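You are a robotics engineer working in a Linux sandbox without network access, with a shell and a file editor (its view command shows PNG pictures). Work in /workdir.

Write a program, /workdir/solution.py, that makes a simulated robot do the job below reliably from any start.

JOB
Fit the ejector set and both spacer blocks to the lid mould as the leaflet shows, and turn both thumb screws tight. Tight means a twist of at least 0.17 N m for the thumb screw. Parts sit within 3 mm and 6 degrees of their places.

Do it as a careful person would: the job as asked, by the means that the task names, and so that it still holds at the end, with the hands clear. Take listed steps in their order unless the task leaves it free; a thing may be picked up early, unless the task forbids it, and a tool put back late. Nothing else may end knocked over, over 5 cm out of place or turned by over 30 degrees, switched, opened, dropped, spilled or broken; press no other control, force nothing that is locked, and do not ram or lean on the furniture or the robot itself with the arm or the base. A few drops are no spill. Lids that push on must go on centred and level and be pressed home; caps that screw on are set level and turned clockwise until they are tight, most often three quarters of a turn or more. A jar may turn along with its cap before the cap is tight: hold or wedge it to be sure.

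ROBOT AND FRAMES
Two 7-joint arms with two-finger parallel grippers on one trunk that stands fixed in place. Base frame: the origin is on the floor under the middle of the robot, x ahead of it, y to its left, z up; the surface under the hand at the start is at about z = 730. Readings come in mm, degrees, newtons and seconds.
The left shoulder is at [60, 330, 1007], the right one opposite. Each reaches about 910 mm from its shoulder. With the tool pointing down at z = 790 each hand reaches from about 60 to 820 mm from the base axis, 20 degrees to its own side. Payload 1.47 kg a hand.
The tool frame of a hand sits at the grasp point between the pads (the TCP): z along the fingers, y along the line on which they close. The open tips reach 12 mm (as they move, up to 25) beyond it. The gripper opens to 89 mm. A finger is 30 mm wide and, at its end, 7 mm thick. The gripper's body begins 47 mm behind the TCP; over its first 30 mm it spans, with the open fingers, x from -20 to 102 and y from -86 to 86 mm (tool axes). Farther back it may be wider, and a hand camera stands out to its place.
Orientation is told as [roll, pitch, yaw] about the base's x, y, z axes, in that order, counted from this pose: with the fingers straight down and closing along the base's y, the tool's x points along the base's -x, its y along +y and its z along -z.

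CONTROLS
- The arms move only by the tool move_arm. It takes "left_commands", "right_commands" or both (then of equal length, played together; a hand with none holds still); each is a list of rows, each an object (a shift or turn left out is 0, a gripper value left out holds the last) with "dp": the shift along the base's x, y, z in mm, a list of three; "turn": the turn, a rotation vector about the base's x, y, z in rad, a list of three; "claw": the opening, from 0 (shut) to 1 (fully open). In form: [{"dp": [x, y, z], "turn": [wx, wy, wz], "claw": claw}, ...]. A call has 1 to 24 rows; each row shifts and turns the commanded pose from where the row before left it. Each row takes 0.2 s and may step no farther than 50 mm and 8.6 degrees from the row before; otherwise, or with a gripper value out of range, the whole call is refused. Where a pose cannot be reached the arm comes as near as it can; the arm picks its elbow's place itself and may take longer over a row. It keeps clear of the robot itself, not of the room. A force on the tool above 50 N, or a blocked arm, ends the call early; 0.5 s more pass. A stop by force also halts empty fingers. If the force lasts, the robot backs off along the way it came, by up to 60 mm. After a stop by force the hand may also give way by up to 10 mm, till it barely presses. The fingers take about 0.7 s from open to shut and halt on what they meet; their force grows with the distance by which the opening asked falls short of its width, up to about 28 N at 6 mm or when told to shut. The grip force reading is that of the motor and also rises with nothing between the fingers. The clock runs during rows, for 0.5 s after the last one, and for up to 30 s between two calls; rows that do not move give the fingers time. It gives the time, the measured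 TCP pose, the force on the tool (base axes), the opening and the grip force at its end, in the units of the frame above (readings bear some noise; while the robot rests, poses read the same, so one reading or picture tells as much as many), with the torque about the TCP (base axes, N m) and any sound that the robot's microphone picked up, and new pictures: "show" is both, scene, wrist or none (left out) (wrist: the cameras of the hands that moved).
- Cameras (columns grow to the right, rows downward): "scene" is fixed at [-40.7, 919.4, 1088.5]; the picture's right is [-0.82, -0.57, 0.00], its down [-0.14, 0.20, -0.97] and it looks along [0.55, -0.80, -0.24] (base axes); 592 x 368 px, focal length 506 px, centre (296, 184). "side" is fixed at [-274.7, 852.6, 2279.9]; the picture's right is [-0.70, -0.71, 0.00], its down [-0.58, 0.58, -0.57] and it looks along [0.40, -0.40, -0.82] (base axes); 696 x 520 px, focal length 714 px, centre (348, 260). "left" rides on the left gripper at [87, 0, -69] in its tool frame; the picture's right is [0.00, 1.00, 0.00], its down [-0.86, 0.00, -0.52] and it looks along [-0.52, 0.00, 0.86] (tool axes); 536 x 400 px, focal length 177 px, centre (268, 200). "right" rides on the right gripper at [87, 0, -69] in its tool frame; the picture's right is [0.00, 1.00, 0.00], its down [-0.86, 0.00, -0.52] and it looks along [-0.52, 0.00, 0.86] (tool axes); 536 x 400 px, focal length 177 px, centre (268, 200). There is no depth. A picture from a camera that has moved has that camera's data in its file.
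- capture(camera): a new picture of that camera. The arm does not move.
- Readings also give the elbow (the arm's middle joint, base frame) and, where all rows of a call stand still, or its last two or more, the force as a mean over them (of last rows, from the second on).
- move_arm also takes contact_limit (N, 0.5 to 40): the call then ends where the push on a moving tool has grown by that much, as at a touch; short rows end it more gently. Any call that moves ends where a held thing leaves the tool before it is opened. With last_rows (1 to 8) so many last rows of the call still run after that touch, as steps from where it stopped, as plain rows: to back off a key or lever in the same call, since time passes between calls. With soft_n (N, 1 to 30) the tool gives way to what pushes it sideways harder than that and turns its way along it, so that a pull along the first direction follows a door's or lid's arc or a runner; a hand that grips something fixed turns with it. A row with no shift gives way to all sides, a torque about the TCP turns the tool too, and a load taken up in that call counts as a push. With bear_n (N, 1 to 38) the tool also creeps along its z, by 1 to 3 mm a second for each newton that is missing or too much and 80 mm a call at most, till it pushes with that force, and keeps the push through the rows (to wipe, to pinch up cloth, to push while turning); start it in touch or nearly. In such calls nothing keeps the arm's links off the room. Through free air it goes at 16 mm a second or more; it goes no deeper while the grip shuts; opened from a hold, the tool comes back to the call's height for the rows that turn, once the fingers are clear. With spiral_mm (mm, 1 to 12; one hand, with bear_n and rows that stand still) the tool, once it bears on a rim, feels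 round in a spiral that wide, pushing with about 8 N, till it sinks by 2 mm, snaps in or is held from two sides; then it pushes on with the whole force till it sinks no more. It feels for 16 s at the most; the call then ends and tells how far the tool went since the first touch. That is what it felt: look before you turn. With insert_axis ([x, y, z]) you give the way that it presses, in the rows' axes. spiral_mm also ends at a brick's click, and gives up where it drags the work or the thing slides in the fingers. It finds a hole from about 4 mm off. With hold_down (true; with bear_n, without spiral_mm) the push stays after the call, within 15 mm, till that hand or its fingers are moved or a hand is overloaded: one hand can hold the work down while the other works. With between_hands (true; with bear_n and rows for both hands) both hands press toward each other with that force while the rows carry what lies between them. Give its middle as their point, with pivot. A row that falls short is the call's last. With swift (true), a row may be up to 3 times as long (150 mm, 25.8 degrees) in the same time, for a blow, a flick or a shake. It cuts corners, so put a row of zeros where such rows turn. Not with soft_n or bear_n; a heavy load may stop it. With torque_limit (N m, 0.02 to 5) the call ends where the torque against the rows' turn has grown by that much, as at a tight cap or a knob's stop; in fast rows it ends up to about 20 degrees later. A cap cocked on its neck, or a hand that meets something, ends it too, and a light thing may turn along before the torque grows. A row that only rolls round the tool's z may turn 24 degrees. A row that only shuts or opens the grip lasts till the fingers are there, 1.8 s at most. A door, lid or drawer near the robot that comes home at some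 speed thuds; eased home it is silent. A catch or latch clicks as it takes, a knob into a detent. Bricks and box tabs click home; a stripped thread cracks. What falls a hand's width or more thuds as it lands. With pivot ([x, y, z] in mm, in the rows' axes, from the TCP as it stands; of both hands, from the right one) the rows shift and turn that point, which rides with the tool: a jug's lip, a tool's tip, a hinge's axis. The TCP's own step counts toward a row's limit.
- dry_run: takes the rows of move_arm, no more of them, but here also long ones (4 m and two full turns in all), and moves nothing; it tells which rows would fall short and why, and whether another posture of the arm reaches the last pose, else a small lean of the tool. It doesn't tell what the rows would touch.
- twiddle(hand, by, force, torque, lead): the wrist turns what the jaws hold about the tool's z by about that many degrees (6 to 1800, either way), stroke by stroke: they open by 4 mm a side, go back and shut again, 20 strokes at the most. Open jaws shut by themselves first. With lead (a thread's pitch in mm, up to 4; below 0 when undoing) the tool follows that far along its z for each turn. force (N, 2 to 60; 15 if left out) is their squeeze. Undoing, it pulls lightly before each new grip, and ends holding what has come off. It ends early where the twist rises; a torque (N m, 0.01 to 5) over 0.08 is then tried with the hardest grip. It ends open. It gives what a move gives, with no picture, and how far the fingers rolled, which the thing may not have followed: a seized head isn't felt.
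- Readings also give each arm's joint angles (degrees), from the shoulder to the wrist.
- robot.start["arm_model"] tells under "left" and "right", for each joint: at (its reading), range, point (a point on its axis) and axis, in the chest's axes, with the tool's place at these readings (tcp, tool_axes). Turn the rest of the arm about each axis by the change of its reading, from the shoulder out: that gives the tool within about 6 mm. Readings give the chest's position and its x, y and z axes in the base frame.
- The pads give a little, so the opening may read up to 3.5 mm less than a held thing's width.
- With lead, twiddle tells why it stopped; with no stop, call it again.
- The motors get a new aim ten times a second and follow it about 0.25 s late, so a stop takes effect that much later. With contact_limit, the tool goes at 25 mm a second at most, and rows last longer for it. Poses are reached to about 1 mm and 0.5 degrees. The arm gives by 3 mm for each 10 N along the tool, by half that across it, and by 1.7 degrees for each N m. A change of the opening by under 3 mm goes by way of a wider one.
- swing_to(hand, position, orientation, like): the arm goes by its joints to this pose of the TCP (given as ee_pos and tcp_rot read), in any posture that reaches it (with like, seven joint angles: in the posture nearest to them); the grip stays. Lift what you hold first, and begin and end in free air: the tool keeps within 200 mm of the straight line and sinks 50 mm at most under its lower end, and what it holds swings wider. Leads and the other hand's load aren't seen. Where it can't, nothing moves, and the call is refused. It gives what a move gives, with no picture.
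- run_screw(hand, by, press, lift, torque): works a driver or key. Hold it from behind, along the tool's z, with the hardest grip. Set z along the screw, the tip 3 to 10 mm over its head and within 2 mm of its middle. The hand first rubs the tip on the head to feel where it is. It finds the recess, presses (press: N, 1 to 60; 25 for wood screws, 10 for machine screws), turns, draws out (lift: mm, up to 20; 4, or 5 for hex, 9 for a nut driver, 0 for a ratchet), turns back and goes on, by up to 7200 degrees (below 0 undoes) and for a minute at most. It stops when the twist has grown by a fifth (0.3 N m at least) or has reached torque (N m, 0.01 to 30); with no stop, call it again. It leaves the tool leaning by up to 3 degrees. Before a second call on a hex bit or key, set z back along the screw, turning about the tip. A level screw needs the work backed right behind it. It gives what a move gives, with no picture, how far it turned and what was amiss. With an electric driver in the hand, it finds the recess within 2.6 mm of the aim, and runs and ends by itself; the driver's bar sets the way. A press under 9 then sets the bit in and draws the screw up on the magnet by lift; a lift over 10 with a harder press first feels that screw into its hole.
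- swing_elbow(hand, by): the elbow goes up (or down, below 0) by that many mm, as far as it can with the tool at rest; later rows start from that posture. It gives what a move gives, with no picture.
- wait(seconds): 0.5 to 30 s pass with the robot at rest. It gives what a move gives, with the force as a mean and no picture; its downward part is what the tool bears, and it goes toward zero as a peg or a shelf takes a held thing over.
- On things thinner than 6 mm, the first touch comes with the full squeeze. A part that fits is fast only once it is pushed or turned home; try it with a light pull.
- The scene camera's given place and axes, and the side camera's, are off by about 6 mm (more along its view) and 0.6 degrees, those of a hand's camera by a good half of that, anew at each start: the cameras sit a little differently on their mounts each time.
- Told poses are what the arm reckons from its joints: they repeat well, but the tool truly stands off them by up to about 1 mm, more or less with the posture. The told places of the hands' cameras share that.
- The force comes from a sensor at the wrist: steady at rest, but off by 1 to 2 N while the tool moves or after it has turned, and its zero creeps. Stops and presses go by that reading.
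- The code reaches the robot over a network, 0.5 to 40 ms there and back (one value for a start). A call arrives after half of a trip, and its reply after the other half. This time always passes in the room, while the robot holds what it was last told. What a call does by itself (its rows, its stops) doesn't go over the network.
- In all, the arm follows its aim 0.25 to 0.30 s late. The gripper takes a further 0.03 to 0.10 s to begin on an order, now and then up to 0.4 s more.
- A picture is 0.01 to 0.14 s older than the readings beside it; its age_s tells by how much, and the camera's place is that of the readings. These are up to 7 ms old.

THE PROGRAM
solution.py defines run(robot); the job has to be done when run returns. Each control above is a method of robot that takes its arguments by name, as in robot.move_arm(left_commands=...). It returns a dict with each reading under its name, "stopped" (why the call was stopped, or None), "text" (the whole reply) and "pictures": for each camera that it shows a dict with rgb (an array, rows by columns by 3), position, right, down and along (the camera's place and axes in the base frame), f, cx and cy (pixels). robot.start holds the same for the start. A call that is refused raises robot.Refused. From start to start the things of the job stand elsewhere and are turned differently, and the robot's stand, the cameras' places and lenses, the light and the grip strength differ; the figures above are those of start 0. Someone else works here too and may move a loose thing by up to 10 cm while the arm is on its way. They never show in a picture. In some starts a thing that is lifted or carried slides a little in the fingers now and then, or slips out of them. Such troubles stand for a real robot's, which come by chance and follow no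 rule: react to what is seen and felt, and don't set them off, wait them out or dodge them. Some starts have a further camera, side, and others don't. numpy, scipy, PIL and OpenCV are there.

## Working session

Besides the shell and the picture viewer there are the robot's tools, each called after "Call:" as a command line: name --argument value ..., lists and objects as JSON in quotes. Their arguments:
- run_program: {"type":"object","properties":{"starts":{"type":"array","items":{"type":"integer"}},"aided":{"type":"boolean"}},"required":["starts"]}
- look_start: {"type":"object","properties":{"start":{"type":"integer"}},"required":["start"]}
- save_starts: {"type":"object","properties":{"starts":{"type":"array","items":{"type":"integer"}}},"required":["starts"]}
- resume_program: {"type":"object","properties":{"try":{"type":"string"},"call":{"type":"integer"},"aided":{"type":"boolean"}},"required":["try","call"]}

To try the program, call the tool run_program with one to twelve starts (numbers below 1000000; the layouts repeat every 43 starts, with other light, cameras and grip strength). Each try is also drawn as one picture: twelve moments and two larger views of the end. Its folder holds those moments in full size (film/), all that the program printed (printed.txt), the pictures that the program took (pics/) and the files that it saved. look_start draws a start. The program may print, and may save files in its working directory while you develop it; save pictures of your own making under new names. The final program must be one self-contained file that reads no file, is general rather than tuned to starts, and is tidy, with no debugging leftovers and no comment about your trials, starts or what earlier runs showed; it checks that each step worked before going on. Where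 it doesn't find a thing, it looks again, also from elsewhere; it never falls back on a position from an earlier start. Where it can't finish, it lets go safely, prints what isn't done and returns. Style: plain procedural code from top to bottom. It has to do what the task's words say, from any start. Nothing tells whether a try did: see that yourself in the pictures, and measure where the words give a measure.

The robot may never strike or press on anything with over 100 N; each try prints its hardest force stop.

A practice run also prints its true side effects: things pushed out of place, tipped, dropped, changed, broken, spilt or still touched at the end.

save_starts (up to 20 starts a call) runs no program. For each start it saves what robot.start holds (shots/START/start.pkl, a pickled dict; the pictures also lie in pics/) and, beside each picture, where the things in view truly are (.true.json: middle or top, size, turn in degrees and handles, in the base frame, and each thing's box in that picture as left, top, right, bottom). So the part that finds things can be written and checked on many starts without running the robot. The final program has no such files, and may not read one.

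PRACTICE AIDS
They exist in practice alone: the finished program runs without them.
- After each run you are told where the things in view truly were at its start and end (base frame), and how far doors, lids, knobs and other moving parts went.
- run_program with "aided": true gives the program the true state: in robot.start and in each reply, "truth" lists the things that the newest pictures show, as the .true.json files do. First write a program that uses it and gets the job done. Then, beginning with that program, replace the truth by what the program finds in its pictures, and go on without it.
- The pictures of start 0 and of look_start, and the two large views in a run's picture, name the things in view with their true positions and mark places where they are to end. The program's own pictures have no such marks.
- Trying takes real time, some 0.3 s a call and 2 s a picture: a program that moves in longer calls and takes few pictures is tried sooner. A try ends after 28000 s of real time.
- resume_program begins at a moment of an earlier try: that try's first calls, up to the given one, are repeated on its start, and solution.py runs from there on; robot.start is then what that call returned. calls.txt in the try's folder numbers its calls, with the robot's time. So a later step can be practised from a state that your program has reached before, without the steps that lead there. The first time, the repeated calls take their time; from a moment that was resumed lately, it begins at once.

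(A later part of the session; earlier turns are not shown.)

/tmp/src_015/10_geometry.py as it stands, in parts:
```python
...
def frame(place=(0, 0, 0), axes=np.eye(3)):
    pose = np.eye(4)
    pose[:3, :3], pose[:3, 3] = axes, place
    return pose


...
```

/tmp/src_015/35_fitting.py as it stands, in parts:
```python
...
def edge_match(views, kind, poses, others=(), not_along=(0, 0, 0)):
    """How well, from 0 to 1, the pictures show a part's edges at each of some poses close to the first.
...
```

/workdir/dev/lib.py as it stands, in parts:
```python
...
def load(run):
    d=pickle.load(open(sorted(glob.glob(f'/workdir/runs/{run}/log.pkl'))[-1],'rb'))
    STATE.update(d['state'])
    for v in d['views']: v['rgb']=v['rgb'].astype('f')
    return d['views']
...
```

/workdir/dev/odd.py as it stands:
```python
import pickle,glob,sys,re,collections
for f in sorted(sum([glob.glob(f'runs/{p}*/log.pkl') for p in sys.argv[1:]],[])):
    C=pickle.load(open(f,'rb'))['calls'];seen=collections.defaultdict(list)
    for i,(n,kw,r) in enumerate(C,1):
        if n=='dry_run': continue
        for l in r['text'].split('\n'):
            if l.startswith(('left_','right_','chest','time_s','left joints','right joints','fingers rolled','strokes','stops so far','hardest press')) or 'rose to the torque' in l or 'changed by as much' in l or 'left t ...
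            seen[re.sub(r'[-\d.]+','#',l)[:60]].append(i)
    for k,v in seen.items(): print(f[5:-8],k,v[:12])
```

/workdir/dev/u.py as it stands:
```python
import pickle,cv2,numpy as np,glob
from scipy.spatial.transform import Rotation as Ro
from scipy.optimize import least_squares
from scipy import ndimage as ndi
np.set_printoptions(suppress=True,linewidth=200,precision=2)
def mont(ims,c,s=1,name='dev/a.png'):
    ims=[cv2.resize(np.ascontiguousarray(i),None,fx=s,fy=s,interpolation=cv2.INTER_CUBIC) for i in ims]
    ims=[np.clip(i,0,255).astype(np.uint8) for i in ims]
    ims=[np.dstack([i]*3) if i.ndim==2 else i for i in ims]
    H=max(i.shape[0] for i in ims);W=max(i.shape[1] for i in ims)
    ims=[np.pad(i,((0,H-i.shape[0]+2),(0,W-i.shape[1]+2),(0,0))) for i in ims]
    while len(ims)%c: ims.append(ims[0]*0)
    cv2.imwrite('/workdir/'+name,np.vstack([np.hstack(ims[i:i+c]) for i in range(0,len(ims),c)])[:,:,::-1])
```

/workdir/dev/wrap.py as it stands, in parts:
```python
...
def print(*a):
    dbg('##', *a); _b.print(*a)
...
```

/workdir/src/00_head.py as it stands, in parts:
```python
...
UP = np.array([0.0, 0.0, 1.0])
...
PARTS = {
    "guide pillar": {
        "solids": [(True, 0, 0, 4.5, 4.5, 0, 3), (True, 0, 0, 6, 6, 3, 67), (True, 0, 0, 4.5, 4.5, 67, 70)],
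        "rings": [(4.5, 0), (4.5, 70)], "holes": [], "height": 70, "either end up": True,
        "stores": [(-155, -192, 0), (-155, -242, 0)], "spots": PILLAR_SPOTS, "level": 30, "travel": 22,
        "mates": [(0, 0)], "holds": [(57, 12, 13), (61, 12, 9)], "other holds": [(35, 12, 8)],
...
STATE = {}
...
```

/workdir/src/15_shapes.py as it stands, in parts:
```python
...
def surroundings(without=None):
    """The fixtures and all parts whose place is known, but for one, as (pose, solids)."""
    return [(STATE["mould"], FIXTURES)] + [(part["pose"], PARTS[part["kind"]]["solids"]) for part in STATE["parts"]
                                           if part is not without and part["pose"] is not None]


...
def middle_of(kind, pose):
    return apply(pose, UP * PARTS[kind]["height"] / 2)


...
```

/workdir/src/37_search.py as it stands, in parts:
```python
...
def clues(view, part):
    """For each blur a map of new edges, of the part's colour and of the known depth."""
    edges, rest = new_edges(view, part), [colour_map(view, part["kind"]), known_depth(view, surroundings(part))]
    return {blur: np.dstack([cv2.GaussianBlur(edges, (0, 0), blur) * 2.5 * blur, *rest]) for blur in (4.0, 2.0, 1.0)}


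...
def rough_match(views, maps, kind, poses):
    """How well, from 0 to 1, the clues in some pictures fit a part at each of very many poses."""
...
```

```bash
cd /workdir; ls runs/017_start36 | head; sed -n 18,26p runs/017_start36/calls.txt | cut -c1-600; python3 - <<'E'
import pickle,numpy as np,glob
D=pickle.load(open('runs/017_start36/log.pkl','rb'));C=D['calls']
for i in (1,6,8,10,12,14,16,18,20,22,23,40):
    r=C[i-1][2];print(i,np.round(r['left_joint angles']),r['left_ee_pos'],[l for l in r['text'].split('\n') if 'reach' in l])
print(C[22][1]['left_commands'][:2],len(C[22][1]['left_commands']))
D['views']=D['views'][:30];D['searches']=[];D['calls']=C[:400]
pickle.dump(D,open('runs/017_start36/log.pkl','wb'))
C=pickle.load(open('runs/016_start20/log.pkl','rb'))['calls']
for i in (18,20,22,23):
    r=C[i-1][2];print(i,np.round(r['left_joint angles']),r['left_ee_pos'],[l for l in r['text'].split('\n') if 'reach' in l])
E
```

```text
calls.txt
film
film.png
log.pkl
log.txt
pics
printed.txt
solution.py
18 34.3 s move_arm
19 35.2 s move_arm
20 37.2 s move_arm
21 38.2 s move_arm
22 40.5 s move_arm
23 41.5 s move_arm
24 44.2 s move_arm
25 45.1 s move_arm
26 45.9 s move_arm
1 [ 28.   0.  -8. 110.  -0.  70.  20.] [510.1, 170.3, 1010.0] []
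6 [36. 38. -2. 74.  1. 68. 34.] [589.7, -38.9, 899.7] []
8 [ 30.  67.   3.  25.   7. 104.  33.] [587.0, -38.3, 884.5] []
10 [ 44.  34. -10.  93. -13.  36.  46.] [624.1, -39.0, 869.5] []
12 [ 22.  50.  15.  61. -12.  70. -55.] [649.3, -8.9, 864.2] []
14 [ 26.  42.   8.  74.  -6.  65. -11.] [617.4, -7.0, 868.9] []
16 [35. 40.  0. 80. -0. 60. 36.] [583.4, -38.8, 843.3] []
18 [40. 52. -8. 57.  6. 72. 78.] [617.3, -71.1, 868.6] []
20 [ 39.  63. -14.  37.  12.  80. 121.] [648.7, -68.4, 863.5] []
22 [ 40.  70. -34.  20.  32.  93. 119.] [648.2, -66.2, 905.5] []
23 [ 30.  80. -42.  -4.  43. 104. 119.] [636.2, -47.6, 910.7] ['left hand out of reach, approached as far as the arm can: row 1 (row 1: joint 4 at its end (1 is at the shoulder); short by 14.0 mm and 2.0 degrees)']
40 [ 30.  79. -42.  -2.  43. 104. 118.] [640.6, -39.5, 909.6] ['left hand out of reach, approached as far as the arm can: row 1 (row 1: joint 4 at its end (1 is at the shoulder); short by 38.0 mm and 6.0 degrees)']
[{'dp': [-20.546666666666624, 32.413333333333334, 6.2999999999999545], 'turn': [0.0006471407974527604, 0.00017487056010478396, -0.10506763079930619]}, {'dp': [-20.546666666666738, 32.413333333333334, 6.300000000000068], 'turn': [0.0006104017144616701, 0.00018690343450691798, -0.10506782994597877]}] 15
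18 [39. 53. -8. 55.  6. 73. 78.] [622.0, -71.5, 869.3] []
20 [ 37.  68. -13.  30.  12.  84. 121.] [653.7, -68.4, 863.0] []
22 [ 37.  68. -13.  27.  12.  86. 122.] [652.1, -68.2, 873.3] ['left hand out of reach, approached as far as the arm can: row 1 (row 1: the arm is stretched; short by 11.0 mm and 0.0 degrees)']
23 [ 18. -42. -28. 143. -19.  76.   1.] [340.2, 419.3, 999.3] []
```

```bash
cd /workdir; grep -n "fingers met" -B16 runs/017_start33/log.txt | head -52 | cut -c1-250 | grep -v dry_run; echo; grep -n "did not get there" -B32 runs/017_start40/log.txt | cut -c1-230| grep -v dry_run; python3 dev/odd.py 017_start3[1-5] 017_start4 | grep -v "out of reach"
```

```text
515-357 670s travel/follow/go l [435.1, 221.7, 868.8] [0.0, 0.0, -123.4] F [-0.1, 0.1, 0.0] M [-0.02, -0.02, -0.01] w 88.7 0.2
516-358 671s travel/follow/go l [434.4, 220.6, 826.1] [-0.1, -0.1, -123.6] F [-0.5, -0.1, -0.1] M [0.0, -0.08, -0.02] w 88.7 0.1
517-359 672s look_at/look_from/look l [433.7, 220.3, 826.6] [0.0, 0.0, -123.6] F [-0.6, -0.2, 0.0] M [0.05, -0.06, -0.01] w 88.7 0.0
518-   view 76 look
519-search 13 ejector pin 30000 0.54/0/0.0 0.41/0/0.0 0.33/3/-0.1 [-103.0, 182.0, 4.0]
520-plan ejector pin 25.71 ('left', 10, 34, 30, [-25.3, 0.0, 71.9], [(315, [20.0, 20.0, -0.0]), (240, [-52.0, 30.0, 0.0])])
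523-362 694s travel/follow/go l [434.0, 220.5, 881.6] [0.1, 0.0, -123.5] F [-0.7, 0.0, -0.1] M [0.02, -0.09, 0.0] w 88.7 0.1
524-363 698s travel/follow/go l [469.1, 212.6, 886.8] [-0.1, 28.2, -45.8] F [-0.7, 0.0, -0.3] M [0.03, -0.07, -0.05] w 33.6 0.0
525-364 699s travel/follow/go l [469.6, 212.0, 826.5] [-0.1, 28.1, -45.3] F [-0.2, -0.3, 0.1] M [0.02, -0.03, -0.03] w 33.6 0.1
526-365 700s fit_once/take_hold/look l [469.3, 212.2, 826.5] [-0.1, 28.1, -45.3] F [-0.6, -0.1, 0.0] M [0.0, -0.08, -0.05] w 33.6 0.1
527-   view 77 hover ejector pin ([445.0, 238.0, 746.0], -134.0, 88)
528-confirm ejector pin 0.6 [0.29, 0.9, -0.0] turn 0.01
529-366 702s fit_once/take_hold/go l [470.5, 212.7, 785.9] [-0.1, 28.1, -45.3] F [0.6, 0.1, 0.3] M [-0.03, 0.06, 0.03] w 33.6 0.1
530-367 703s fit_once/take_hold/go l [470.7, 213.6, 776.6] [0.3, 27.4, -45.1] F [-0.4, -0.2, 0.7] M [0.0, -0.07, -0.04] w 33.6 0.2 stopped in row 4 (left hand): the force on the tool changed by as much
531:## the fingers met something at the ejector pin; trying again
--
556-386 748s travel/follow/go l [435.5, 220.8, 868.9] [-0.1, -0.1, -123.5] F [-0.3, -0.4, -0.3] M [0.07, -0.06, 0.01] w 88.7 0.0
557-387 749s travel/follow/go l [433.3, 220.6, 827.3] [0.0, -0.1, -123.6] F [0.2, -0.1, 0.0] M [0.01, 0.02, 0.01] w 88.7 0.0
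558-388 750s look_at/look_from/look l [433.0, 220.6, 827.4] [0.1, 0.0, -123.6] F [-0.1, -0.0, -0.1] M [0.05, -0.06, 0.01] w 88.7 0.0
559-   view 83 look
560-search 15 ejector pin 30000 0.52/0/0.0 0.37/2/0.0 0.33/15/0.0 [-103.0, 182.0, 4.0]
561-plan ejector pin 25.69 ('left', 10, 34, 30, [-25.3, 0.0, 71.9], [(314, [20.0, 20.0, -0.0]), (240, [-52.0, 30.0, 0.0])])
564-391 773s travel/follow/go l [432.6, 221.0, 882.4] [0.1, 0.0, -123.6] F [-0.2, 0.0, -0.4] M [0.02, -0.02, 0.02] w 88.7 0.0
565-392 777s travel/follow/go l [469.7, 213.0, 885.9] [0.4, 27.9, -45.6] F [-0.2, -0.4, -0.3] M [0.06, 0.0, -0.03] w 33.6 0.1
566-393 778s travel/follow/go l [470.1, 211.6, 825.8] [-0.3, 28.2, -45.5] F [0.1, 0.0, -0.9] M [0.03, 0.05, 0.01] w 33.6 0.0
567-394 779s fit_once/take_hold/look l [469.8, 211.9, 826.3] [-0.3, 28.1, -45.4] F [-0.1, -0.1, -0.4] M [0.01, -0.01, -0.01] w 33.6 0.2
568-   view 84 hover ejector pin ([445.0, 238.0, 746.0], -134.0, 88)
569-confirm ejector pin 0.59 [0.59, 0.45, -0.0] turn 0.13
570-395 781s fit_once/take_hold/go l [469.8, 213.2, 786.0] [-0.3, 28.2, -45.5] F [0.3, -0.4, 0.1] M [0.04, 0.03, -0.01] w 33.6 0.1
571-396 783s fit_once/take_hold/go l [470.4, 212.7, 777.4] [0.3, 27.9, -45.7] F [-0.6, 0.3, 0.7] M [-0.05, -0.09, -0.03] w 33.6 0.1 stopped in row 4 (left hand): the force on the tool changed by as much
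572:## the fingers met something at the ejector pin; trying again
--
597-415 826s travel/follow/go l [433.4, 220.9, 869.2] [0.0, 0.0, -123.4] F [-1.0, 0.3, 0.1] M [-0.04, -0.15, 0.01] w 88.3 0.0
598-416 827s travel/follow/go l [433.7, 220.3, 827.1] [-0.1, -0.1, -123.7] F [-0.2, 0.1, -0.2] M [-0.01, -0.05, 0.01] w 88.3 0.0
599-417 828s look_at/look_from/look l [433.6, 220.8, 827.1] [0.0, 0.0, -123.6] F [-0.3, 0.2, -0.2] M [0.0, -0.03, 0.01] w 88.3 0.1
600-   view 90 look
601-search 17 ejector pin 30000 0.52/0/0.0 0.36/3/0.0 0.35/12/0.0 [-103.0, 182.0, 4.0]
602-plan ejector pin 25.74 ('left', 10, 34, 30, [-25.3, 0.0, 71.9], [(315, [20.0, 20.0, -0.0]), (240, [-52.0, 30.0, 0.0])])
605-420 859s travel/follow/go l [434.1, 220.4, 882.4] [0.0, 0.0, -123.6] F [-0.9, 0.0, -0.4] M [0.0, -0.11, 0.01] w 88.3 0.2
606-421 862s travel/follow/go l [470.4, 212.7, 886.4] [0.0, 27.8, -45.2] F [-0.6, 0.1, -0.7] M [0.01, -0.04, -0.03] w 34.4 0.0
607-422 864s travel/follow/go l [469.5, 212.9, 825.7] [-0.2, 28.1, -45.2] F [-0.5, 0.1, -0.5] M [0.01, -0.04, -0.01] w 34.4 0.0
608-423 864s fit_once/take_hold/look l [469.3, 213.3, 825.5] [-0.2, 28.0, -45.2] F [-0.5, 0.2, -0.2] M [-0.02, -0.05, -0.02] w 34.4 0.0
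609-   view 91 hover ejector pin ([445.0, 238.0, 746.0], -134.0, 88)
610-confirm ejector pin 0.63 [-0.77, -0.55, -0.02] turn 0.61
611-424 867s fit_once/take_hold/go l [469.3, 212.4, 786.8] [0.2, 28.1, -44.4] F [0.2, 0.1, 0.0] M [-0.02, 0.03, 0.02] w 34.4 0.1
612-425 868s fit_once/take_hold/go l [469.6, 212.5, 777.3] [0.2, 27.8, -44.4] F [-0.8, 0.3, 1.3] M [-0.09, -0.11, -0.05] w 34.4 0.2 stopped in row 4 (left hand): the force on the tool changed by as much

945-664 1452s set_aside/take_hold/shift r [544.3, -165.2, 850.3] [0.0, -30.1, 179.8] F [0.1, 0.0, 0.0] M [0.0, 0.01, 0.0] w 45.6 0.0
946-665 1454s set_aside/take_hold/set_opening r [544.3, -165.2, 850.3] [0.0, -30.1, 179.8] F [0.1, -0.1, -0.1] M [0.01, 0.03, 0.0] w 22.1 28.0
948-667 1456s carry/follow/go r [544.0, -165.0, 868.7] [0.0, -29.9, 179.8] F [0.0, 0.1, -5.2] M [-0.02, -0.12, 0.0] w 22.1 28.0
949-668 1460s carry/follow/go r [439.7, -96.6, 858.4] [-30.5, 31.2, -125.7] F [0.1, 0.0, -5.5] M [-0.01, -0.04, -0.02] w 22.1 27.7
950-669 1462s carry/follow/go r [492.5, -179.3, 814.7] [0.2, 60.2, -89.8] F [-0.2, 0.0, -5.8] M [0.01, -0.02, -0.06] w 22.1 28.0
951-670 1463s carry/follow/lift_elbow r [492.4, -179.1, 814.8] [0.1, 60.1, -89.9] F [-0.2, 0.0, -5.6] M [0.0, -0.01, -0.05] w 22.1 28.0 right hand out of reach, approached as far as the arm can: row 1
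952-671 1464s carry/follow/go r [492.9, -178.8, 803.3] [0.1, 60.1, -90.0] F [0.2, -0.5, -5.7] M [0.04, 0.0, -0.02] w 22.1 28.0
953-672 1465s set_down/check_hold/look r [492.4, -178.6, 803.4] [0.1, 60.1, -90.0] F [-0.0, -0.1, -5.7] M [0.03, -0.01, -0.03] w 22.1 27.7
954-   view 118 held spacer block ([492.0, -165.0, 781.0], 90.0, 0)
955-hold 0.78 0.78 0.0 [0.77] [0.02, 0.3, 0.49] 0.09
956-673 1466s set_aside/set_down/go r [492.9, -179.2, 797.9] [-0.3, 60.4, -89.8] F [0.2, -0.2, -5.5] M [0.01, 0.01, -0.01] w 22.1 28.1
957-674 1468s set_down/nudge/shift r [493.2, -179.2, 787.8] [-0.3, 60.2, -89.8] F [-0.1, 0.1, -4.2] M [-0.2, -0.03, -0.02] w 22.1 27.8 stopped in row 8 (right hand): the force on the tool changed by as muc
958-675 1469s set_down/let_go/set_opening r [492.8, -179.3, 788.3] [0.6, 60.4, -88.5] F [0.0, 0.1, -0.6] M [-0.02, 0.01, -0.01] w 30.7 0.0
959-676 1471s set_aside/set_down/shift r [492.6, -179.2, 828.8] [0.6, 60.4, -88.6] F [0.2, 0.2, -0.1] M [-0.01, 0.01, 0.01] w 30.7 0.0
960-plan spacer block 2.02 ('left', 22, 46, 0, [0.0, 0.0, 47.0], [(90, [0.0, -0.0, 0.0]), (90, [0.0, -0.0, 0.0])])
961-677 1472s park/rise/shift r [492.6, -179.2, 906.7] [0.7, 60.3, -88.5] F [0.0, 0.2, -0.2] M [0.02, 0.01, 0.01] w 30.7 0.1
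962-678 1477s take_turn/park/go r [341.0, -421.3, 998.8] [-0.2, 0.1, 179.8] F [-0.1, 0.2, 0.2] M [-0.05, 0.01, 0.01] w 30.7 0.0
965-681 1482s travel/follow/go l [462.4, -29.9, 881.2] [0.1, -0.1, 107.8] F [-0.5, 0.1, -0.3] M [-0.03, -0.09, -0.01] w 46.1 0.0
966-682 1483s travel/follow/go l [491.4, -164.6, 879.6] [0.3, 0.0, 90.2] F [-0.1, -0.2, -0.8] M [0.01, -0.04, 0.0] w 46.1 0.1
967-683 1485s travel/follow/go l [491.6, -165.9, 828.2] [-0.3, 0.0, 89.8] F [-0.2, -0.5, -0.5] M [0.05, -0.05, 0.01] w 46.1 0.0
968-684 1487s fit_once/take_hold/look l [491.1, -165.0, 828.2] [-0.3, 0.0, 89.8] F [0.0, -0.3, -0.5] M [0.02, 0.03, 0.0] w 46.1 0.1
969-   view 119 hover spacer block ([493.0, -166.0, 766.0], 90.0, 0)
970-confirm spacer block 0.79 [1.61, -1.6, 0.08] turn 0.15
971-685 1488s fit_once/take_hold/go l [494.2, -166.3, 818.1] [-0.3, 0.0, 90.3] F [-0.4, -0.4, 0.1] M [0.06, -0.06, 0.0] w 46.1 0.1
972-686 1490s fit_once/take_hold/go l [493.1, -166.0, 789.3] [0.2, 0.2, 90.3] F [-0.1, 0.0, -0.1] M [0.01, 0.0, 0.0] w 46.1 0.1
973-687 1492s fit_once/take_hold/set_opening l [493.2, -166.0, 789.3] [0.2, 0.2, 90.3] F [0.2, 0.0, 0.1] M [-0.02, 0.01, 0.0] w 22.1 27.9
975-689 1494s carry/follow/go l [493.9, -167.1, 807.4] [0.0, 0.3, 90.4] F [0.5, 0.2, 2.9] M [-0.08, 0.02, -0.02] w 22.1 20.8
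976-690 1498s carry/follow/go l [620.6, 25.0, 901.6] [-1.5, 4.3, 89.7] F [1.3, -1.3, -3.9] M [0.39, 0.14, 0.04] w 22.1 27.5 stops so far: 1 stopped in row 17 (left hand): the arm was blocked; the commanded pose
977:## the left arm did not get there: stopped in row 17 (left hand): the arm was blocked; the commanded pose is now the measured one; trying again
017_start32 heard: thud [853]
017_start34 heard: thud [1030]
017_start40 stopped in row # (left hand): the arm was blocked; the comma [690]
```

```bash
cd /workdir; grep -n "^search.* 30000\|^##\|^plan\|pushplan\|set_aside" runs/017_start35/log.txt | sed -n 5,62p | cut -c1-210
```

```text
163:plan guide pillar 1.6 ('left', 12, 36, 0, [0.0, 0.0, 68.9], [(120, [0.0, -0.0, 0.0]), (120, [0.0, -0.0, 0.0])])
177:## INJECT guide pillar 0
179:## the guide pillar left the fingers; trying again
211:search 9 guide pillar 30000 0.37/3/0.0 0.29/13/0.2 0.26/17/0.6 [-81.0, -149.0, 6.0]
223:search 10 guide pillar 30000 0.25/24/-0.0 0.23/22/0.5 0.23/44/-0.3 [-134.0, -240.0, 24.0]
234:search 11 guide pillar 30000 0.23/17/0.0 0.22/22/0.0 0.21/22/0.0 [-140.0, -245.0, 28.0]
278:search 13 guide pillar 30000 0.34/188/0.0 0.34/192/0.1 0.30/178/-0.0 [81.0, -54.0, 6.0]
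295:search 14 guide pillar 30000 0.28/96/0.0 0.28/94/0.0 0.28/95/0.0 [-241.0, -230.0, -6.0]
353:search 16 guide pillar 30000 0.21/711/0.0 0.17/665/-0.0 0.17/678/0.0 [-242.0, 540.0, -6.0]
370:search 17 guide pillar 30000 0.22/676/0.0 0.20/627/0.0 0.18/674/0.6 [-241.0, 504.0, -6.0]
371:plan guide pillar 23.54 ('left', 12, 20, 0, [-24.7, 0.0, 62.5], [(218, [18.0, -24.0, 0.0]), (225, [-43.0, 42.0, 0.0])])
408:plan guide pillar 0.52 ('right', 12, 36, 0, [0.0, 0.0, 68.9], [(210, [0.0, -0.0, 0.0]), (210, [0.0, -0.0, 0.0])])
424:## INJECT guide pillar 7
426:## the guide pillar left the fingers; trying again
453:search 19 guide pillar 30000 0.24/23/0.0 0.22/79/0.5 0.20/52/0.0 [-65.0, -157.0, 6.0]
470:search 20 guide pillar 30000 0.25/75/0.0 0.22/66/0.0 0.21/46/0.0 [-36.0, -219.0, 6.0]
489:search 21 guide pillar 30000 0.38/149/0.0 0.37/138/-0.0 0.36/160/0.0 [93.0, -23.0, 6.0]
537:search 23 guide pillar 30000 0.37/2/0.0 0.28/5/0.2 0.25/11/0.3 [-87.0, -161.0, 6.0]
554:search 24 guide pillar 30000 0.37/170/0.0 0.35/177/0.0 0.31/174/0.2 [81.0, -60.0, 6.0]
571:search 25 guide pillar 30000 0.22/252/0.0 0.22/251/0.0 0.21/253/0.0 [-242.0, 69.0, -6.0]
634:search 27 guide pillar 30000 0.22/515/0.0 0.19/472/0.0 0.19/495/0.0 [-242.0, 527.0, -6.0]
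651:search 28 guide pillar 30000 0.22/500/-0.0 0.20/459/0.0 0.19/467/0.0 [-242.0, 510.0, -6.0]
652:plan guide pillar 34.0 None
653:plan guide pillar 19.53 ('left', 70, 84, 0, [-18.2, 1.3, 35.0], [(-2, [0.0, 0.0, -0.0]), (150, [7.0, 13.0, -0.0])])
661:478 1022s set_aside/take_hold/look l [647.5, 31.6, 811.6] [0.2, -0.3, -2.0] F [-0.4, 0.4, -0.2] M [-0.07, -0.13, -0.2] w 83.6 0.0
664:## the guide pillar is not where it was; trying again
692:search 30 guide pillar 30000 0.36/160/0.0 0.35/169/0.0 0.30/179/0.0 [81.0, -48.0, 6.0]
709:search 31 guide pillar 30000 0.42/124/-0.0 0.42/102/0.0 0.41/117/0.0 [80.0, 4.0, 5.0]
726:search 32 guide pillar 30000 0.42/109/0.0 0.42/99/0.0 0.41/102/0.0 [80.0, 34.0, 6.0]
776:search 34 guide pillar 30000 0.35/2/0.0 0.27/5/0.3 0.24/18/0.6 [-86.0, -162.0, 6.0]
793:search 35 guide pillar 30000 0.41/136/0.0 0.41/127/0.0 0.40/119/0.0 [81.0, -14.0, 5.0]
810:search 36 guide pillar 30000 0.22/251/0.0 0.21/251/0.0 0.20/254/0.0 [-242.0, 79.0, -6.0]
874:search 38 guide pillar 30000 0.37/1/0.0 0.34/4/0.0 0.26/23/-0.1 [-87.0, -163.0, 6.0]
891:search 39 guide pillar 30000 0.22/514/0.0 0.19/471/0.0 0.18/492/-0.0 [-242.0, 526.0, -6.0]
892:plan guide pillar 34.0 None
893:plan guide pillar 34.0 None
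894:plan guide pillar 34.0 None
895:## the guide pillar cannot be taken as it lay; trying again
923:search 41 guide pillar 30000 0.37/156/0.0 0.34/158/0.2 0.33/150/-0.4 [81.0, -42.0, 6.0]
940:search 42 guide pillar 30000 0.40/117/0.0 0.39/143/0.0 0.39/129/0.0 [80.0, 16.0, 6.0]
985:search 44 guide pillar 30000 0.38/137/-0.0 0.37/153/-0.0 0.37/120/-0.0 [81.0, -15.0, 6.0]
1002:search 45 guide pillar 30000 0.36/2/0.0 0.26/6/0.2 0.23/19/0.6 [-87.0, -161.0, 6.0]
1021:search 46 guide pillar 30000 0.41/122/0.0 0.41/117/0.0 0.40/107/0.0 [80.0, 8.0, 6.0]
1082:search 48 guide pillar 30000 0.23/515/0.0 0.20/506/0.0 0.19/473/0.0 [-242.0, 528.0, -6.0]
1099:search 49 guide pillar 30000 0.23/456/0.0 0.22/497/0.0 0.21/463/0.0 [-244.0, 456.0, -11.0]
1100:plan guide pillar 34.0 None
1101:plan guide pillar 34.0 None
1102:plan guide pillar 34.0 None
1103:pushplan guide pillar 5.15 left [0.0, 60.0, 0.0] [94.43, -39.04, 28.86] [-0.03, 0.0, -1.0]
1109:803 1755s fit_once/set_aside/go l [643.3, 16.1, 769.8] [0.0, 2.1, -0.2] F [-0.1, 0.3, -0.1] M [-0.03, 0.0, 0.02] w 0.0 19.3
1110:804 1758s fit_once/set_aside/shift l [643.3, 75.6, 770.0] [0.0, 2.1, -0.2] F [0.1, -0.3, -0.1] M [0.04, 0.01, 0.0] w 0.0 19.5
1111:805 1759s fit_once/set_aside/shift l [643.5, 71.4, 770.0] [0.0, 2.1, -0.1] F [0.2, 0.6, 0.3] M [-0.09, 0.01, 0.0] w 0.0 19.6
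1112:## the guide pillar cannot be taken as it lay; trying again
1142:search 51 guide pillar 30000 0.37/3/0.0 0.25/21/-0.3 0.24/19/0.6 [-87.0, -160.0, 6.0]
1159:search 52 guide pillar 30000 0.39/181/-0.0 0.37/146/0.0 0.34/161/-0.2 [80.0, -75.0, 8.0]
1176:search 53 guide pillar 30000 0.36/165/0.3 0.34/157/0.3 0.33/163/0.5 [83.0, -57.0, 16.0]
1223:search 55 guide pillar 30000 0.42/106/0.0 0.41/119/0.0 0.41/128/-0.0 [79.0, 41.0, 6.0]
1240:search 56 guide pillar 30000 0.38/133/-0.0 0.35/141/0.0 0.35/118/0.0 [80.0, -10.0, 6.0]
```

```bash
cd /workdir; cat dev/where.py dev/views.py; cat dev/tsearch.py; sed -n 974,1030p runs/017_start40/log.txt | cut -c1-200 | grep -v "dry_run\|travel\|look"
```

```text
"""crops of a lost part around its true place after call N: where.py RUN:kindword:call ..."""
exec(open('/workdir/dev/lib.py').read())
ims=[]
for a in sys.argv[1:]:
    r,n=a.split(':');D=pickle.load(open(f'/workdir/runs/{r}/log.pkl','rb'));STATE.update(D['state']);V=D['views'];S=D['searches'][int(n)]
    known=[middle_of(p['kind'],p['pose']) for p in S['parts'] if p['kind']==S['kind'] and p['pose'] is not None]
    T=[t for t in S['truth'] if all(np.linalg.norm(k-t['centre'])>4 for k in known)]
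    print(a,S['kind'],[((t['centre']-STATE['mould'][:3,3]).round().tolist(),t['tilt']) for t in T])
    for i in S['views'][:3]:
        v=V[i];c=project(v,np.array(T[0]['centre'] if T else middle_of(S['kind'],S['results'][0][1])));R=50 if is_round(S['kind']) else 130
        im=cv2.warpAffine(v['rgb'],np.array([[130/R,0,130-c[0]*130/R],[0,130/R,130-c[1]*130/R]]),(260,260),flags=cv2.INTER_CUBIC)
        ims.append(label(255*(im/255)**.7,a[4:]))
mont(ims,6)
exec(open('/workdir/dev/lib.py').read())
ims=[]
for a in sys.argv[1:]:
    if '_' in a: V=load(a);continue
    for i,v in enumerate(V):
        if (a==str(i)) if a.isdigit() else a in (v['tag'] or ''): ims.append(label(255*(v['rgb']/255)**.7,f"{i} {v['tag']}"))
mont(ims,min(3 if len(ims) in (5,6,9) else 4,len(ims)),1 if len(ims)<7 else .9)
"""re-run recorded searches: tsearch.py seeds RUN:idx ..."""
exec(open('/workdir/dev/lib.py').read())
import time
ims=[]
for a in sys.argv[2:]:
    r,ns=a.split(':');D=pickle.load(open(f'/workdir/runs/{r}/log.pkl','rb'));STATE.update(D['state']);V=D['views']
    for n in ns.split(','):
        S=D['searches'][int(n)];k=S['kind']
        views=[dict(V[i],rgb=V[i]['rgb'].astype('f')) for i in S['views']]
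        part={'kind':k,'pose':None,'spot':None};STATE['parts']=S['parts']+[part];out=[];t=time.time();res=S['results']
        for seed in range(int(sys.argv[1])):
            STATE['random']=np.random.default_rng(seed)
            lo,hi,n_,ap,se=S['args'];res=search(part,views,lo,np.maximum(lo,np.minimum(hi,STATE['mould'][:2,3]+TABLE_AREA[1])),250000 if n_>50000 else 30000,ap,se)
            out.append(' '.join('%.2f/%d'%(m,min([np.linalg.norm(middle_of(k,P)-t['centre']) for t in S['truth']],default=-1)) for m,P in res[:2]))
        print(r,n,k,' | '.join(out),'%.0fs'%(time.time()-t))
        if S['args'][2]<50000:
            for v in views:
                try: ims.append(label(overlay(v,[(k,res[0][1],G)],others=surroundings(),gain=1.5,size=260,pad=14),f'{r[4:]} {n}'))
                except Exception as e: pass
if ims: mont(ims,6)
689 1494s carry/follow/go l [493.9, -167.1, 807.4] [0.0, 0.3, 90.4] F [0.5, 0.2, 2.9] M [-0.08, 0.02, -0.02] w 22.1 20.8
690 1498s carry/follow/go l [620.6, 25.0, 901.6] [-1.5, 4.3, 89.7] F [1.3, -1.3, -3.9] M [0.39, 0.14, 0.04] w 22.1 27.5 stops so far: 1 stopped in row 17 (left hand): the arm was blocked; the commande
## the left arm did not get there: stopped in row 17 (left hand): the arm was blocked; the commanded pose is now the measured one; trying again
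692 1501s carry/follow/go l [620.2, 25.3, 905.3] [-1.4, 4.3, 89.6] F [-1.1, 0.1, -4.9] M [0.14, -0.09, 0.0] w 22.1 28.0 stops so far: 1
693 1503s carry/follow/go l [543.1, 38.0, 931.3] [-1.8, 4.7, 94.0] F [-0.6, 0.3, -0.8] M [-0.07, -0.06, 0.01] w 0.0 22.1 stops so far: 1 stopped in row 7 (left hand): the held thing left the tool; the
## the spacer block left the fingers
search 20 spacer block 250000 0.40/10/0.0 0.36/208/0.8 0.34/62/0.4 [27.0, -216.0, 11.0]
701 1526s park/rise/shift l [526.8, 25.8, 905.2] [0.1, -0.2, -141.1] F [0.0, 0.7, -0.2] M [-0.1, 0.0, -0.01] w 88.8 0.1 stops so far: 1
702 1530s take_turn/park/go l [340.8, 504.7, 1001.0] [-0.2, 0.3, 179.9] F [-0.2, 0.4, -0.2] M [-0.06, -0.04, 0.0] w 88.8 0.0 stops so far: 1
search 21 spacer block 30000 0.49/0/-0.0 0.40/17/0.1 0.36/4/0.0 [31.0, -212.0, 21.0]
714 1553s take_turn/rise/shift r [577.3, -130.2, 970.5] [0.1, 0.0, -86.7] F [0.1, 0.5, 0.2] M [-0.07, 0.02, 0.01] w 88.3 0.0 stops so far: 1
search 22 spacer block 30000 0.37/226/0.5 0.35/232/0.5 0.35/230/0.5 [-195.0, -206.0, 35.0]
```

```bash
cd /workdir; python3 dev/tsearch.py 1 017_start35:9,23,31,32
```

```text
017_start35 9 guide pillar 0.37/2 0.34/10 3s
017_start35 23 guide pillar 0.37/2 0.26/5 3s
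017_start35 31 guide pillar 0.42/124 0.42/102 3s
017_start35 32 guide pillar 0.43/105 0.42/99 3s
```

View /workdir/dev/a.png

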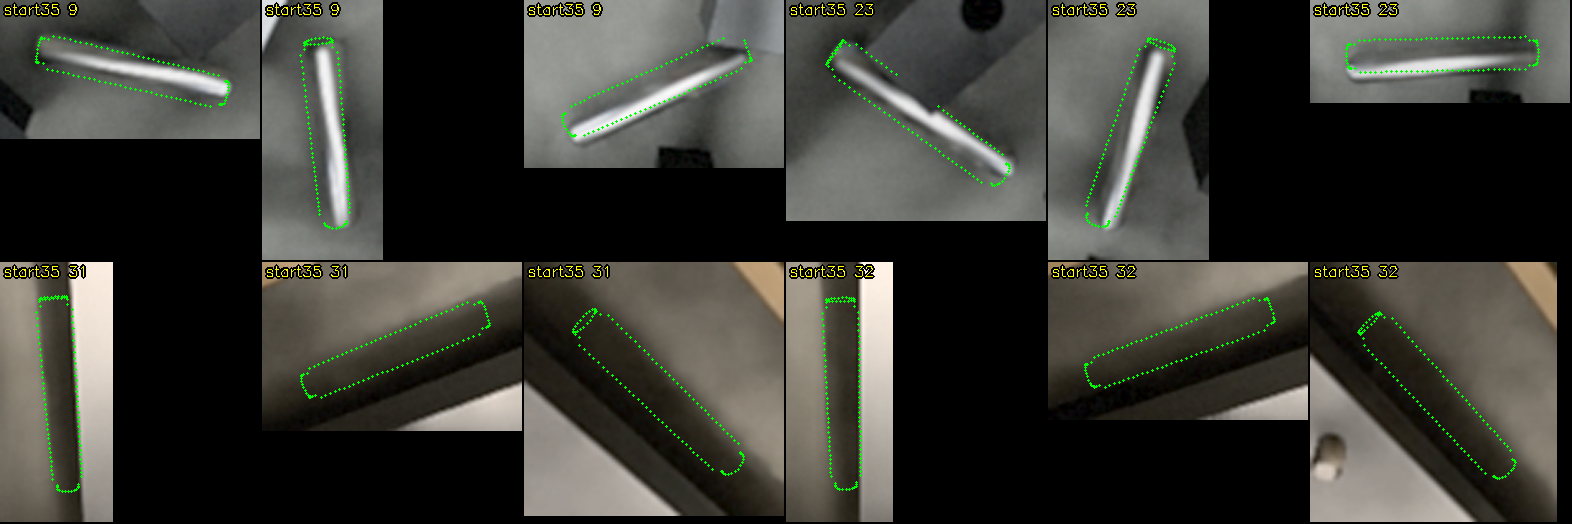

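```bash
cd /workdir; cat > dev/collect.py <<'E'
import pickle,glob,numpy as np
out=[]
for f in sorted(glob.glob('/workdir/runs/01[3-9]*/log.pkl')):
    D=pickle.load(open(f,'rb'));cnt={}
    for n,S in enumerate(D['searches']):
        if S['args'][2]>50000 or (n<8 and S['results'][0][0]>.62): continue
        key=(S['kind'],tuple(np.round(S['results'][0][1][:2,3]/40)));cnt[key]=cnt.get(key,0)+1
        if cnt[key]>2: continue
        out.append(dict(S,name=f[14:-8]+':%d'%n,state=D['state'],views=[{k:v for k,v in D['views'][i].items() if k in('hand','tool','opening','rgb','f','centre')} for i in S['views']]))
    del D
for k in {S['kind'] for S in out}:
    L=[S for S in out if S['kind']==k];print(k,len(L));pickle.dump(L,open(f'/tmp/close_{k.replace(" ","_")}.pkl','wb'))
E
python3 dev/collect.py; cat > dev/tclose.py <<'E'
exec(open('/workdir/dev/lib.py').read())
cm0=colour_map
def cm1(view,kind):
    g=view["rgb"][...,1];around=cv2.medianBlur(g.astype(np.uint8),41).astype(np.float32)
    e=ndimage.maximum_filter(np.abs(np.log(around+12)-np.log(g+12)),5)-0.15
    return cv2.blur(np.clip(e/.25,0,1),(3,3))
for k in sys.argv[1:]:
  rows=[]
  for S in pickle.load(open(f'/tmp/close_{k}.pkl','rb')):
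    STATE.update(S['state']);kind=S['kind'];views=[dict(v,rgb=v['rgb'].astype('f')) for v in S['views']]
    part={'kind':kind,'pose':None,'spot':None};STATE['parts']=S['parts']+[part];m,P=S['results'][0];oth=surroundings(part)
    d=min([np.linalg.norm(middle_of(kind,P)-t['centre']) for t in S['truth']],default=99)
    if m<.25 and d>6: continue
    r=[]
    for colour_map in (cm0,cm1):
        maps=[clues(v,part)[1.0] for v in views];H=PARTS[kind]['height']
        PP=np.array([P,P@frame(H*UP),P@frame(-H*UP)])
        ro=rough_match(views,maps,kind,PP);r+=[np.sqrt(max(a,0)*edge_match(views,kind,[p],oth)[0]) for a,p in zip(ro,PP)]
    rows.append((d<6,m,S['name'],round(d),np.round(r,2),(middle_of(kind,P)-STATE['mould'][:3,3]).round(),round(P[2,2],1)))
  for r in sorted(rows,key=lambda r:r[:2]): print(k[:5],int(r[0]),'%.2f'%r[1],*r[2:])
E
python3 dev/tclose.py guide_pillar ejector_pin
```

```text
spacer block 42
thumb screw 25
guide pillar 62
pin plate 58
spring sleeve 33
ejector pin 75
back plate 32
guide 0 0.25 017_start35:20 75 [0.25 0.06 0.23 0.2  0.04 0.18] [ -36. -219.    6.] 0.0
guide 0 0.28 015_start18:10 186 [0.3  0.11 0.14 0.26 0.09 0.11] [-84. -16.  39.] -0.4
guide 0 0.28 017_start35:14 96 [0.28 0.27 0.24 0.24 0.2  0.19] [-241. -230.   -6.] 0.0
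guide 0 0.30 015_start18:11 170 [0.3  0.11 0.1  0.28 0.09 0.09] [-80. -35.  52.] 0.0
guide 0 0.33 017_start35:87 8 [0.33 0.08 0.03 0.32 0.07 0.02] [ -81. -160.    6.] 0.0
guide 0 0.33 015_start18:14 221 [0.33 0.1  0.35 0.31 0.08 0.33] [ 81. -43.   6.] 0.0
guide 0 0.34 014_start20:10 176 [0.34 0.31 0.26 0.29 0.27 0.21] [117. -48.  28.] 0.0
guide 0 0.34 014_start20:11 146 [0.34 0.32 0.3  0.29 0.26 0.25] [117.  -1.  26.] 0.0
guide 0 0.34 017_start35:13 188 [0.34 0.07 0.19 0.29 0.05 0.15] [ 81. -54.   6.] 0.0
guide 0 0.36 017_start35:30 161 [0.36 0.4  0.08 0.3  0.34 0.06] [ 81. -48.   6.] 0.0
guide 0 0.37 017_start35:41 156 [0.37 0.31 0.17 0.32 0.23 0.15] [ 81. -42.   6.] 0.0
guide 0 0.37 017_start35:24 170 [0.37 0.08 0.3  0.33 0.06 0.26] [ 81. -60.   6.] 0.0
guide 0 0.38 017_start35:56 133 [0.38 0.31 0.32 0.33 0.25 0.3 ] [ 80. -10.   6.] -0.0
guide 0 0.38 017_start35:21 150 [0.38 0.09 0.19 0.34 0.08 0.14] [ 93. -23.   6.] 0.0
guide 0 0.40 014_start20:13 104 [0.4  0.16 0.18 0.38 0.13 0.16] [80. 49.  6.] 0.0
guide 0 0.40 015_start18:13 258 [0.4  0.36 0.36 0.35 0.31 0.32] [81.  5.  6.] 0.0
guide 0 0.41 017_start35:35 136 [0.41 0.33 0.35 0.36 0.29 0.32] [ 81. -14.   5.] 0.0
guide 0 0.42 017_start35:31 125 [0.42 0.38 0.34 0.39 0.36 0.3 ] [80.  4.  5.] -0.0
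guide 0 0.42 017_start35:55 106 [0.42 0.45 0.15 0.37 0.42 0.11] [79. 41.  6.] 0.0
guide 0 0.45 017_start35:65 100 [0.45 0.37 0.05 0.41 0.34 0.05] [79. 71.  6.] 0.0
guide 1 0.35 017_start35:34 2 [0.35 0.04 0.01 0.35 0.05 0.01] [ -86. -162.    6.] 0.0
guide 1 0.37 017_start35:9 4 [0.37 0.06 0.03 0.33 0.05 0.03] [ -81. -149.    6.] 0.0
guide 1 0.37 017_start35:23 3 [0.37 0.02 0.03 0.35 0.02 0.02] [ -87. -161.    6.] 0.0
guide 1 0.37 017_start35:38 1 [0.37 0.07 0.02 0.37 0.07 0.02] [ -87. -163.    6.] 0.0
guide 1 0.41 014_start20:9 1 [0.44 0.18 0.07 0.38 0.13 0.05] [ -36. -142.   29.] -0.7
guide 1 0.42 015_start18:9 2 [0.42 0.04 0.04 0.42 0.03 0.03] [ -74. -199.    6.] 0.0
guide 1 0.43 015_start39:9 1 [0.43 0.09 0.09 0.43 0.07 0.08] [ -10. -170.    6.] 0.0
guide 1 0.45 015_start25:9 1 [0.43 0.1  0.   0.39 0.08 0.  ] [-154. -192.   35.] 1.0
guide 1 0.46 017_start32:9 3 [0.46 0.03 0.04 0.46 0.02 0.03] [ -44. -241.    6.] 0.0
guide 1 0.47 015_start39:11 1 [0.47 0.06 0.02 0.46 0.04 0.02] [  13. -157.    6.] -0.0
guide 1 0.49 015_start23:11 1 [0.49 0.06 0.2  0.44 0.05 0.16] [-131.  -69.   35.] 1.0
guide 1 0.51 013_start13:9 1 [0.51 0.06 0.05 0.49 0.05 0.04] [-49.  64.  58.] 0.0
guide 1 0.54 017_start40:9 1 [0.54 0.1  0.29 0.5  0.08 0.21] [ -35. -161.   35.] 1.0
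guide 1 0.54 014_start7:9 1 [0.54 0.05 0.01 0.54 0.04 0.  ] [-9. 71. 58.] 0.0
guide 1 0.55 015_start22:9 0 [0.55 0.04 0.07 0.54 0.03 0.05] [-39.  49.  58.] 0.0
guide 1 0.55 013_start28:9 2 [0.55 0.05 0.25 0.52 0.04 0.19] [-43.   7.  87.] 1.0
guide 1 0.55 017_start42:9 1 [0.55 0.1  0.2  0.5  0.09 0.14] [ -78. -134.   35.] 1.0
guide 1 0.57 017_start34:9 1 [0.54 0.08 0.   0.5  0.06 0.  ] [-155. -242.   35.] 1.0
guide 1 0.57 015_start23:13 1 [0.54 0.11 0.   0.51 0.09 0.  ] [-156. -242.   35.] 1.0
guide 1 0.57 017_start32:11 1 [0.55 0.11 0.   0.52 0.09 0.  ] [-155. -242.   35.] 1.0
guide 1 0.59 013_start28:11 2 [0.59 0.06 0.07 0.59 0.05 0.05] [-25. -83.  58.] -0.0
guide 1 0.60 013_start11:9 1 [0.6  0.1  0.3  0.55 0.09 0.21] [-140. -163.   35.] 1.0
guide 1 0.61 013_start15:9 1 [0.61 0.12 0.35 0.54 0.12 0.25] [-108. -191.   35.] 1.0
guide 1 0.62 017_start42:11 1 [0.62 0.1  0.33 0.59 0.08 0.26] [ -23. -107.   87.] 1.0
guide 1 0.63 017_start31:9 1 [0.63 0.07 0.34 0.63 0.06 0.25] [-22. -84.  87.] 1.0
eject 0 0.26 013_start12:110 333 [0.2  0.12 0.24 0.22 0.13 0.25] [-246.  -70.   -9.] 0.0
eject 0 0.26 013_start12:69 546 [0.19 0.03 0.07 0.21 0.03 0.08] [-249. -290.   -8.] 0.0
eject 0 0.26 013_start12:26 263 [0.21 0.13 0.18 0.23 0.13 0.21] [-247.    5.  -10.] 0.0
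eject 0 0.27 013_start12:88 308 [0.23 0.18 0.23 0.25 0.19 0.25] [-247.  -43.  -13.] 0.0
eject 0 0.27 013_start12:68 665 [0.2  0.18 0.12 0.22 0.19 0.12] [-245. -411.  -10.] 0.0
eject 0 0.28 013_start12:27 293 [0.23 0.11 0.21 0.26 0.12 0.23] [-247.  -27.  -12.] 0.1
eject 0 0.28 013_start28:23 111 [0.23 0.15 0.23 0.25 0.16 0.24] [-246.  251.   -9.] 0.0
eject 0 0.28 013_start12:25 663 [0.22 0.12 0.21 0.24 0.13 0.23] [-245. -408.  -10.] 0.0
eject 0 0.28 013_start12:23 484 [0.24 0.22 0.27 0.27 0.27 0.28] [-247. -226.  -12.] 0.0
eject 0 0.29 013_start12:35 663 [0.21 0.17 0.13 0.23 0.19 0.14] [-245. -408.  -10.] 0.0
eject 0 0.29 013_start28:30 490 [0.27 0.05 0.06 0.29 0.06 0.07] [-246. -451.   -1.] 0.3
eject 0 0.29 013_start12:78 636 [0.24 0.18 0.15 0.27 0.2  0.16] [-245. -381.  -10.] 0.0
eject 0 0.32 013_start12:89 621 [0.29 0.05 0.24 0.33 0.05 0.29] [-246. -366.   -4.] 0.3
eject 0 0.38 013_start28:25 72 [0.3  0.11 0.31 0.34 0.11 0.35] [84. 46.  4.] 0.0
eject 0 0.38 013_start12:46 666 [0.36 0.09 0.25 0.4  0.1  0.3 ] [-245. -412.    2.] -0.4
eject 0 0.42 013_start12:17 317 [0.33 0.13 0.3  0.35 0.14 0.35] [84. 42.  4.] 0.0
eject 0 0.42 013_start12:22 310 [0.33 0.11 0.21 0.37 0.11 0.23] [84. 52.  4.] 0.0
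eject 0 0.42 013_start12:21 309 [0.33 0.11 0.25 0.38 0.11 0.28] [84. 54.  4.] 0.0
eject 0 0.43 013_start12:36 607 [0.31 0.02 0.24 0.37 0.02 0.31] [-249. -351.   -8.] 0.0
eject 0 0.43 013_start28:26 75 [0.34 0.29 0.08 0.39 0.34 0.09] [ 85. -30.   4.] 0.0
eject 0 0.44 013_start28:27 73 [0.34 0.06 0.32 0.4  0.06 0.37] [ 85. -41.   4.] 0.0
eject 0 0.44 013_start12:30 335 [0.34 0.19 0.3  0.38 0.2  0.35] [84. 14.  4.] 0.0
eject 0 0.44 013_start12:19 343 [0.35 0.23 0.29 0.38 0.27 0.33] [84.  3.  4.] 0.0
eject 0 0.45 013_start12:18 364 [0.34 0.25 0.19 0.38 0.29 0.22] [ 84. -26.   3.] 0.0
eject 0 0.46 013_start12:41 368 [0.37 0.31 0.08 0.45 0.36 0.09] [ 85. -30.   4.] 0.0
eject 0 0.46 013_start12:65 369 [0.36 0.3  0.07 0.43 0.35 0.08] [ 85. -31.   4.] 0.0
eject 1 0.41 015_start22:15 0 [0.41 0.07 0.02 0.42 0.07 0.03] [-94.  36.   4.] 0.0
eject 1 0.44 015_start19:25 1 [0.44 0.03 0.01 0.46 0.03 0.02] [-103.  -10.    4.] 0.0
eject 1 0.45 013_start28:21 1 [0.5  0.02 0.   0.52 0.02 0.  ] [-155.  294.   36.] 1.0
eject 1 0.45 017_start31:15 2 [0.45 0.01 0.04 0.46 0.   0.05] [-79. 144.   4.] 0.0
eject 1 0.46 015_start19:23 1 [0.46 0.05 0.   0.49 0.06 0.  ] [-100.    0.    4.] 0.0
eject 1 0.47 013_start28:22 1 [0.5  0.03 0.   0.57 0.03 0.  ] [-155.  294.   36.] 1.0
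eject 1 0.47 017_start40:13 1 [0.47 0.02 0.03 0.48 0.02 0.03] [-144.  129.    4.] 0.0
eject 1 0.48 013_start15:17 1 [0.45 0.   0.02 0.48 0.   0.02] [-192.  167.    3.] 0.0
eject 1 0.48 015_start39:15 1 [0.48 0.   0.02 0.5  0.   0.02] [-129.  -22.    4.] 0.0
eject 1 0.49 017_start34:17 1 [0.49 0.01 0.   0.49 0.01 0.  ] [-109.  100.    4.] 0.0
eject 1 0.49 015_start22:24 0 [0.49 0.08 0.01 0.52 0.08 0.02] [-102.   33.    4.] 0.0
eject 1 0.49 015_start25:15 1 [0.49 0.   0.05 0.51 0.   0.05] [-156.   86.    4.] 0.0
eject 1 0.49 015_start19:29 1 [0.49 0.   0.01 0.52 0.   0.01] [-110.  -16.    4.] 0.0
eject 1 0.49 017_start31:17 1 [0.49 0.01 0.02 0.5  0.01 0.02] [-139.   14.    4.] 0.0
eject 1 0.50 015_start19:27 2 [0.5  0.   0.   0.52 0.   0.  ] [-111.  -16.    4.] 0.0
eject 1 0.50 017_start34:19 1 [0.5  0.02 0.02 0.51 0.02 0.02] [-53. 195.   4.] 0.0
eject 1 0.50 017_start32:17 1 [0.5  0.04 0.06 0.5  0.04 0.06] [-98. 183.   4.] 0.0
eject 1 0.50 017_start33:11 1 [0.5  0.02 0.01 0.51 0.02 0.01] [-149.  134.    4.] 0.0
eject 1 0.50 017_start32:15 3 [0.54 0.04 0.07 0.54 0.04 0.09] [-138.  159.   16.] -0.3
eject 1 0.50 015_start25:13 1 [0.5  0.03 0.01 0.51 0.03 0.02] [-55.  68.  56.] 0.0
eject 1 0.51 015_start25:11 1 [0.51 0.02 0.02 0.52 0.02 0.02] [-130.  128.    4.] 0.0
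eject 1 0.51 015_start22:36 0 [0.51 0.03 0.06 0.52 0.03 0.07] [-99. 209.   4.] 0.0
eject 1 0.51 013_start15:18 1 [0.49 0.01 0.02 0.51 0.01 0.02] [-191.  168.    3.] 0.0
eject 1 0.51 015_start39:17 1 [0.51 0.01 0.14 0.53 0.01 0.17] [-119.  226.    4.] 0.0
eject 1 0.51 013_start28:15 2 [0.51 0.03 0.03 0.51 0.03 0.04] [-52.  58.  56.] 0.0
eject 1 0.52 013_start15:15 0 [0.51 0.01 0.03 0.52 0.01 0.04] [-131.   80.    4.] 0.0
eject 1 0.52 017_start33:15 1 [0.52 0.04 0.05 0.53 0.05 0.06] [-103.  182.    4.] 0.0
eject 1 0.52 015_start22:32 1 [0.52 0.01 0.   0.53 0.01 0.  ] [-121.   -1.    4.] 0.0
eject 1 0.53 013_start28:19 1 [0.53 0.05 0.06 0.53 0.05 0.07] [-101.  182.    4.] 0.0
eject 1 0.53 015_start22:26 1 [0.53 0.04 0.01 0.54 0.04 0.02] [-115.   26.    4.] 0.0
eject 1 0.53 015_start22:34 0 [0.53 0.   0.01 0.54 0.   0.02] [-127.  -11.    4.] 0.0
eject 1 0.53 015_start22:30 1 [0.53 0.02 0.04 0.55 0.02 0.05] [-116.    6.    4.] 0.0
eject 1 0.54 015_start19:39 1 [0.54 0.   0.01 0.56 0.   0.01] [-114.  -19.    4.] 0.0
eject 1 0.54 013_start28:17 1 [0.53 0.02 0.03 0.54 0.03 0.03] [-104.  186.    4.] 0.0
eject 1 0.54 017_start33:13 1 [0.54 0.05 0.02 0.55 0.06 0.03] [-103.  182.    4.] 0.0
eject 1 0.55 015_start18:19 1 [0.55 0.04 0.   0.56 0.05 0.  ] [-30. 187.   4.] 0.0
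eject 1 0.55 015_start19:37 0 [0.55 0.   0.   0.57 0.   0.  ] [-118.  -24.    4.] 0.0
eject 1 0.56 013_start15:22 2 [0.54 0.   0.03 0.56 0.   0.04] [-161.  118.    3.] 0.0
eject 1 0.56 016_start9:11 1 [0.56 0.02 0.02 0.58 0.02 0.02] [-56. 254.   4.] 0.0
eject 1 0.56 013_start15:20 2 [0.54 0.01 0.03 0.56 0.01 0.04] [-161.  118.    3.] 0.0
eject 1 0.56 017_start34:21 1 [0.56 0.03 0.06 0.57 0.03 0.07] [-81. 181.   4.] 0.0
```

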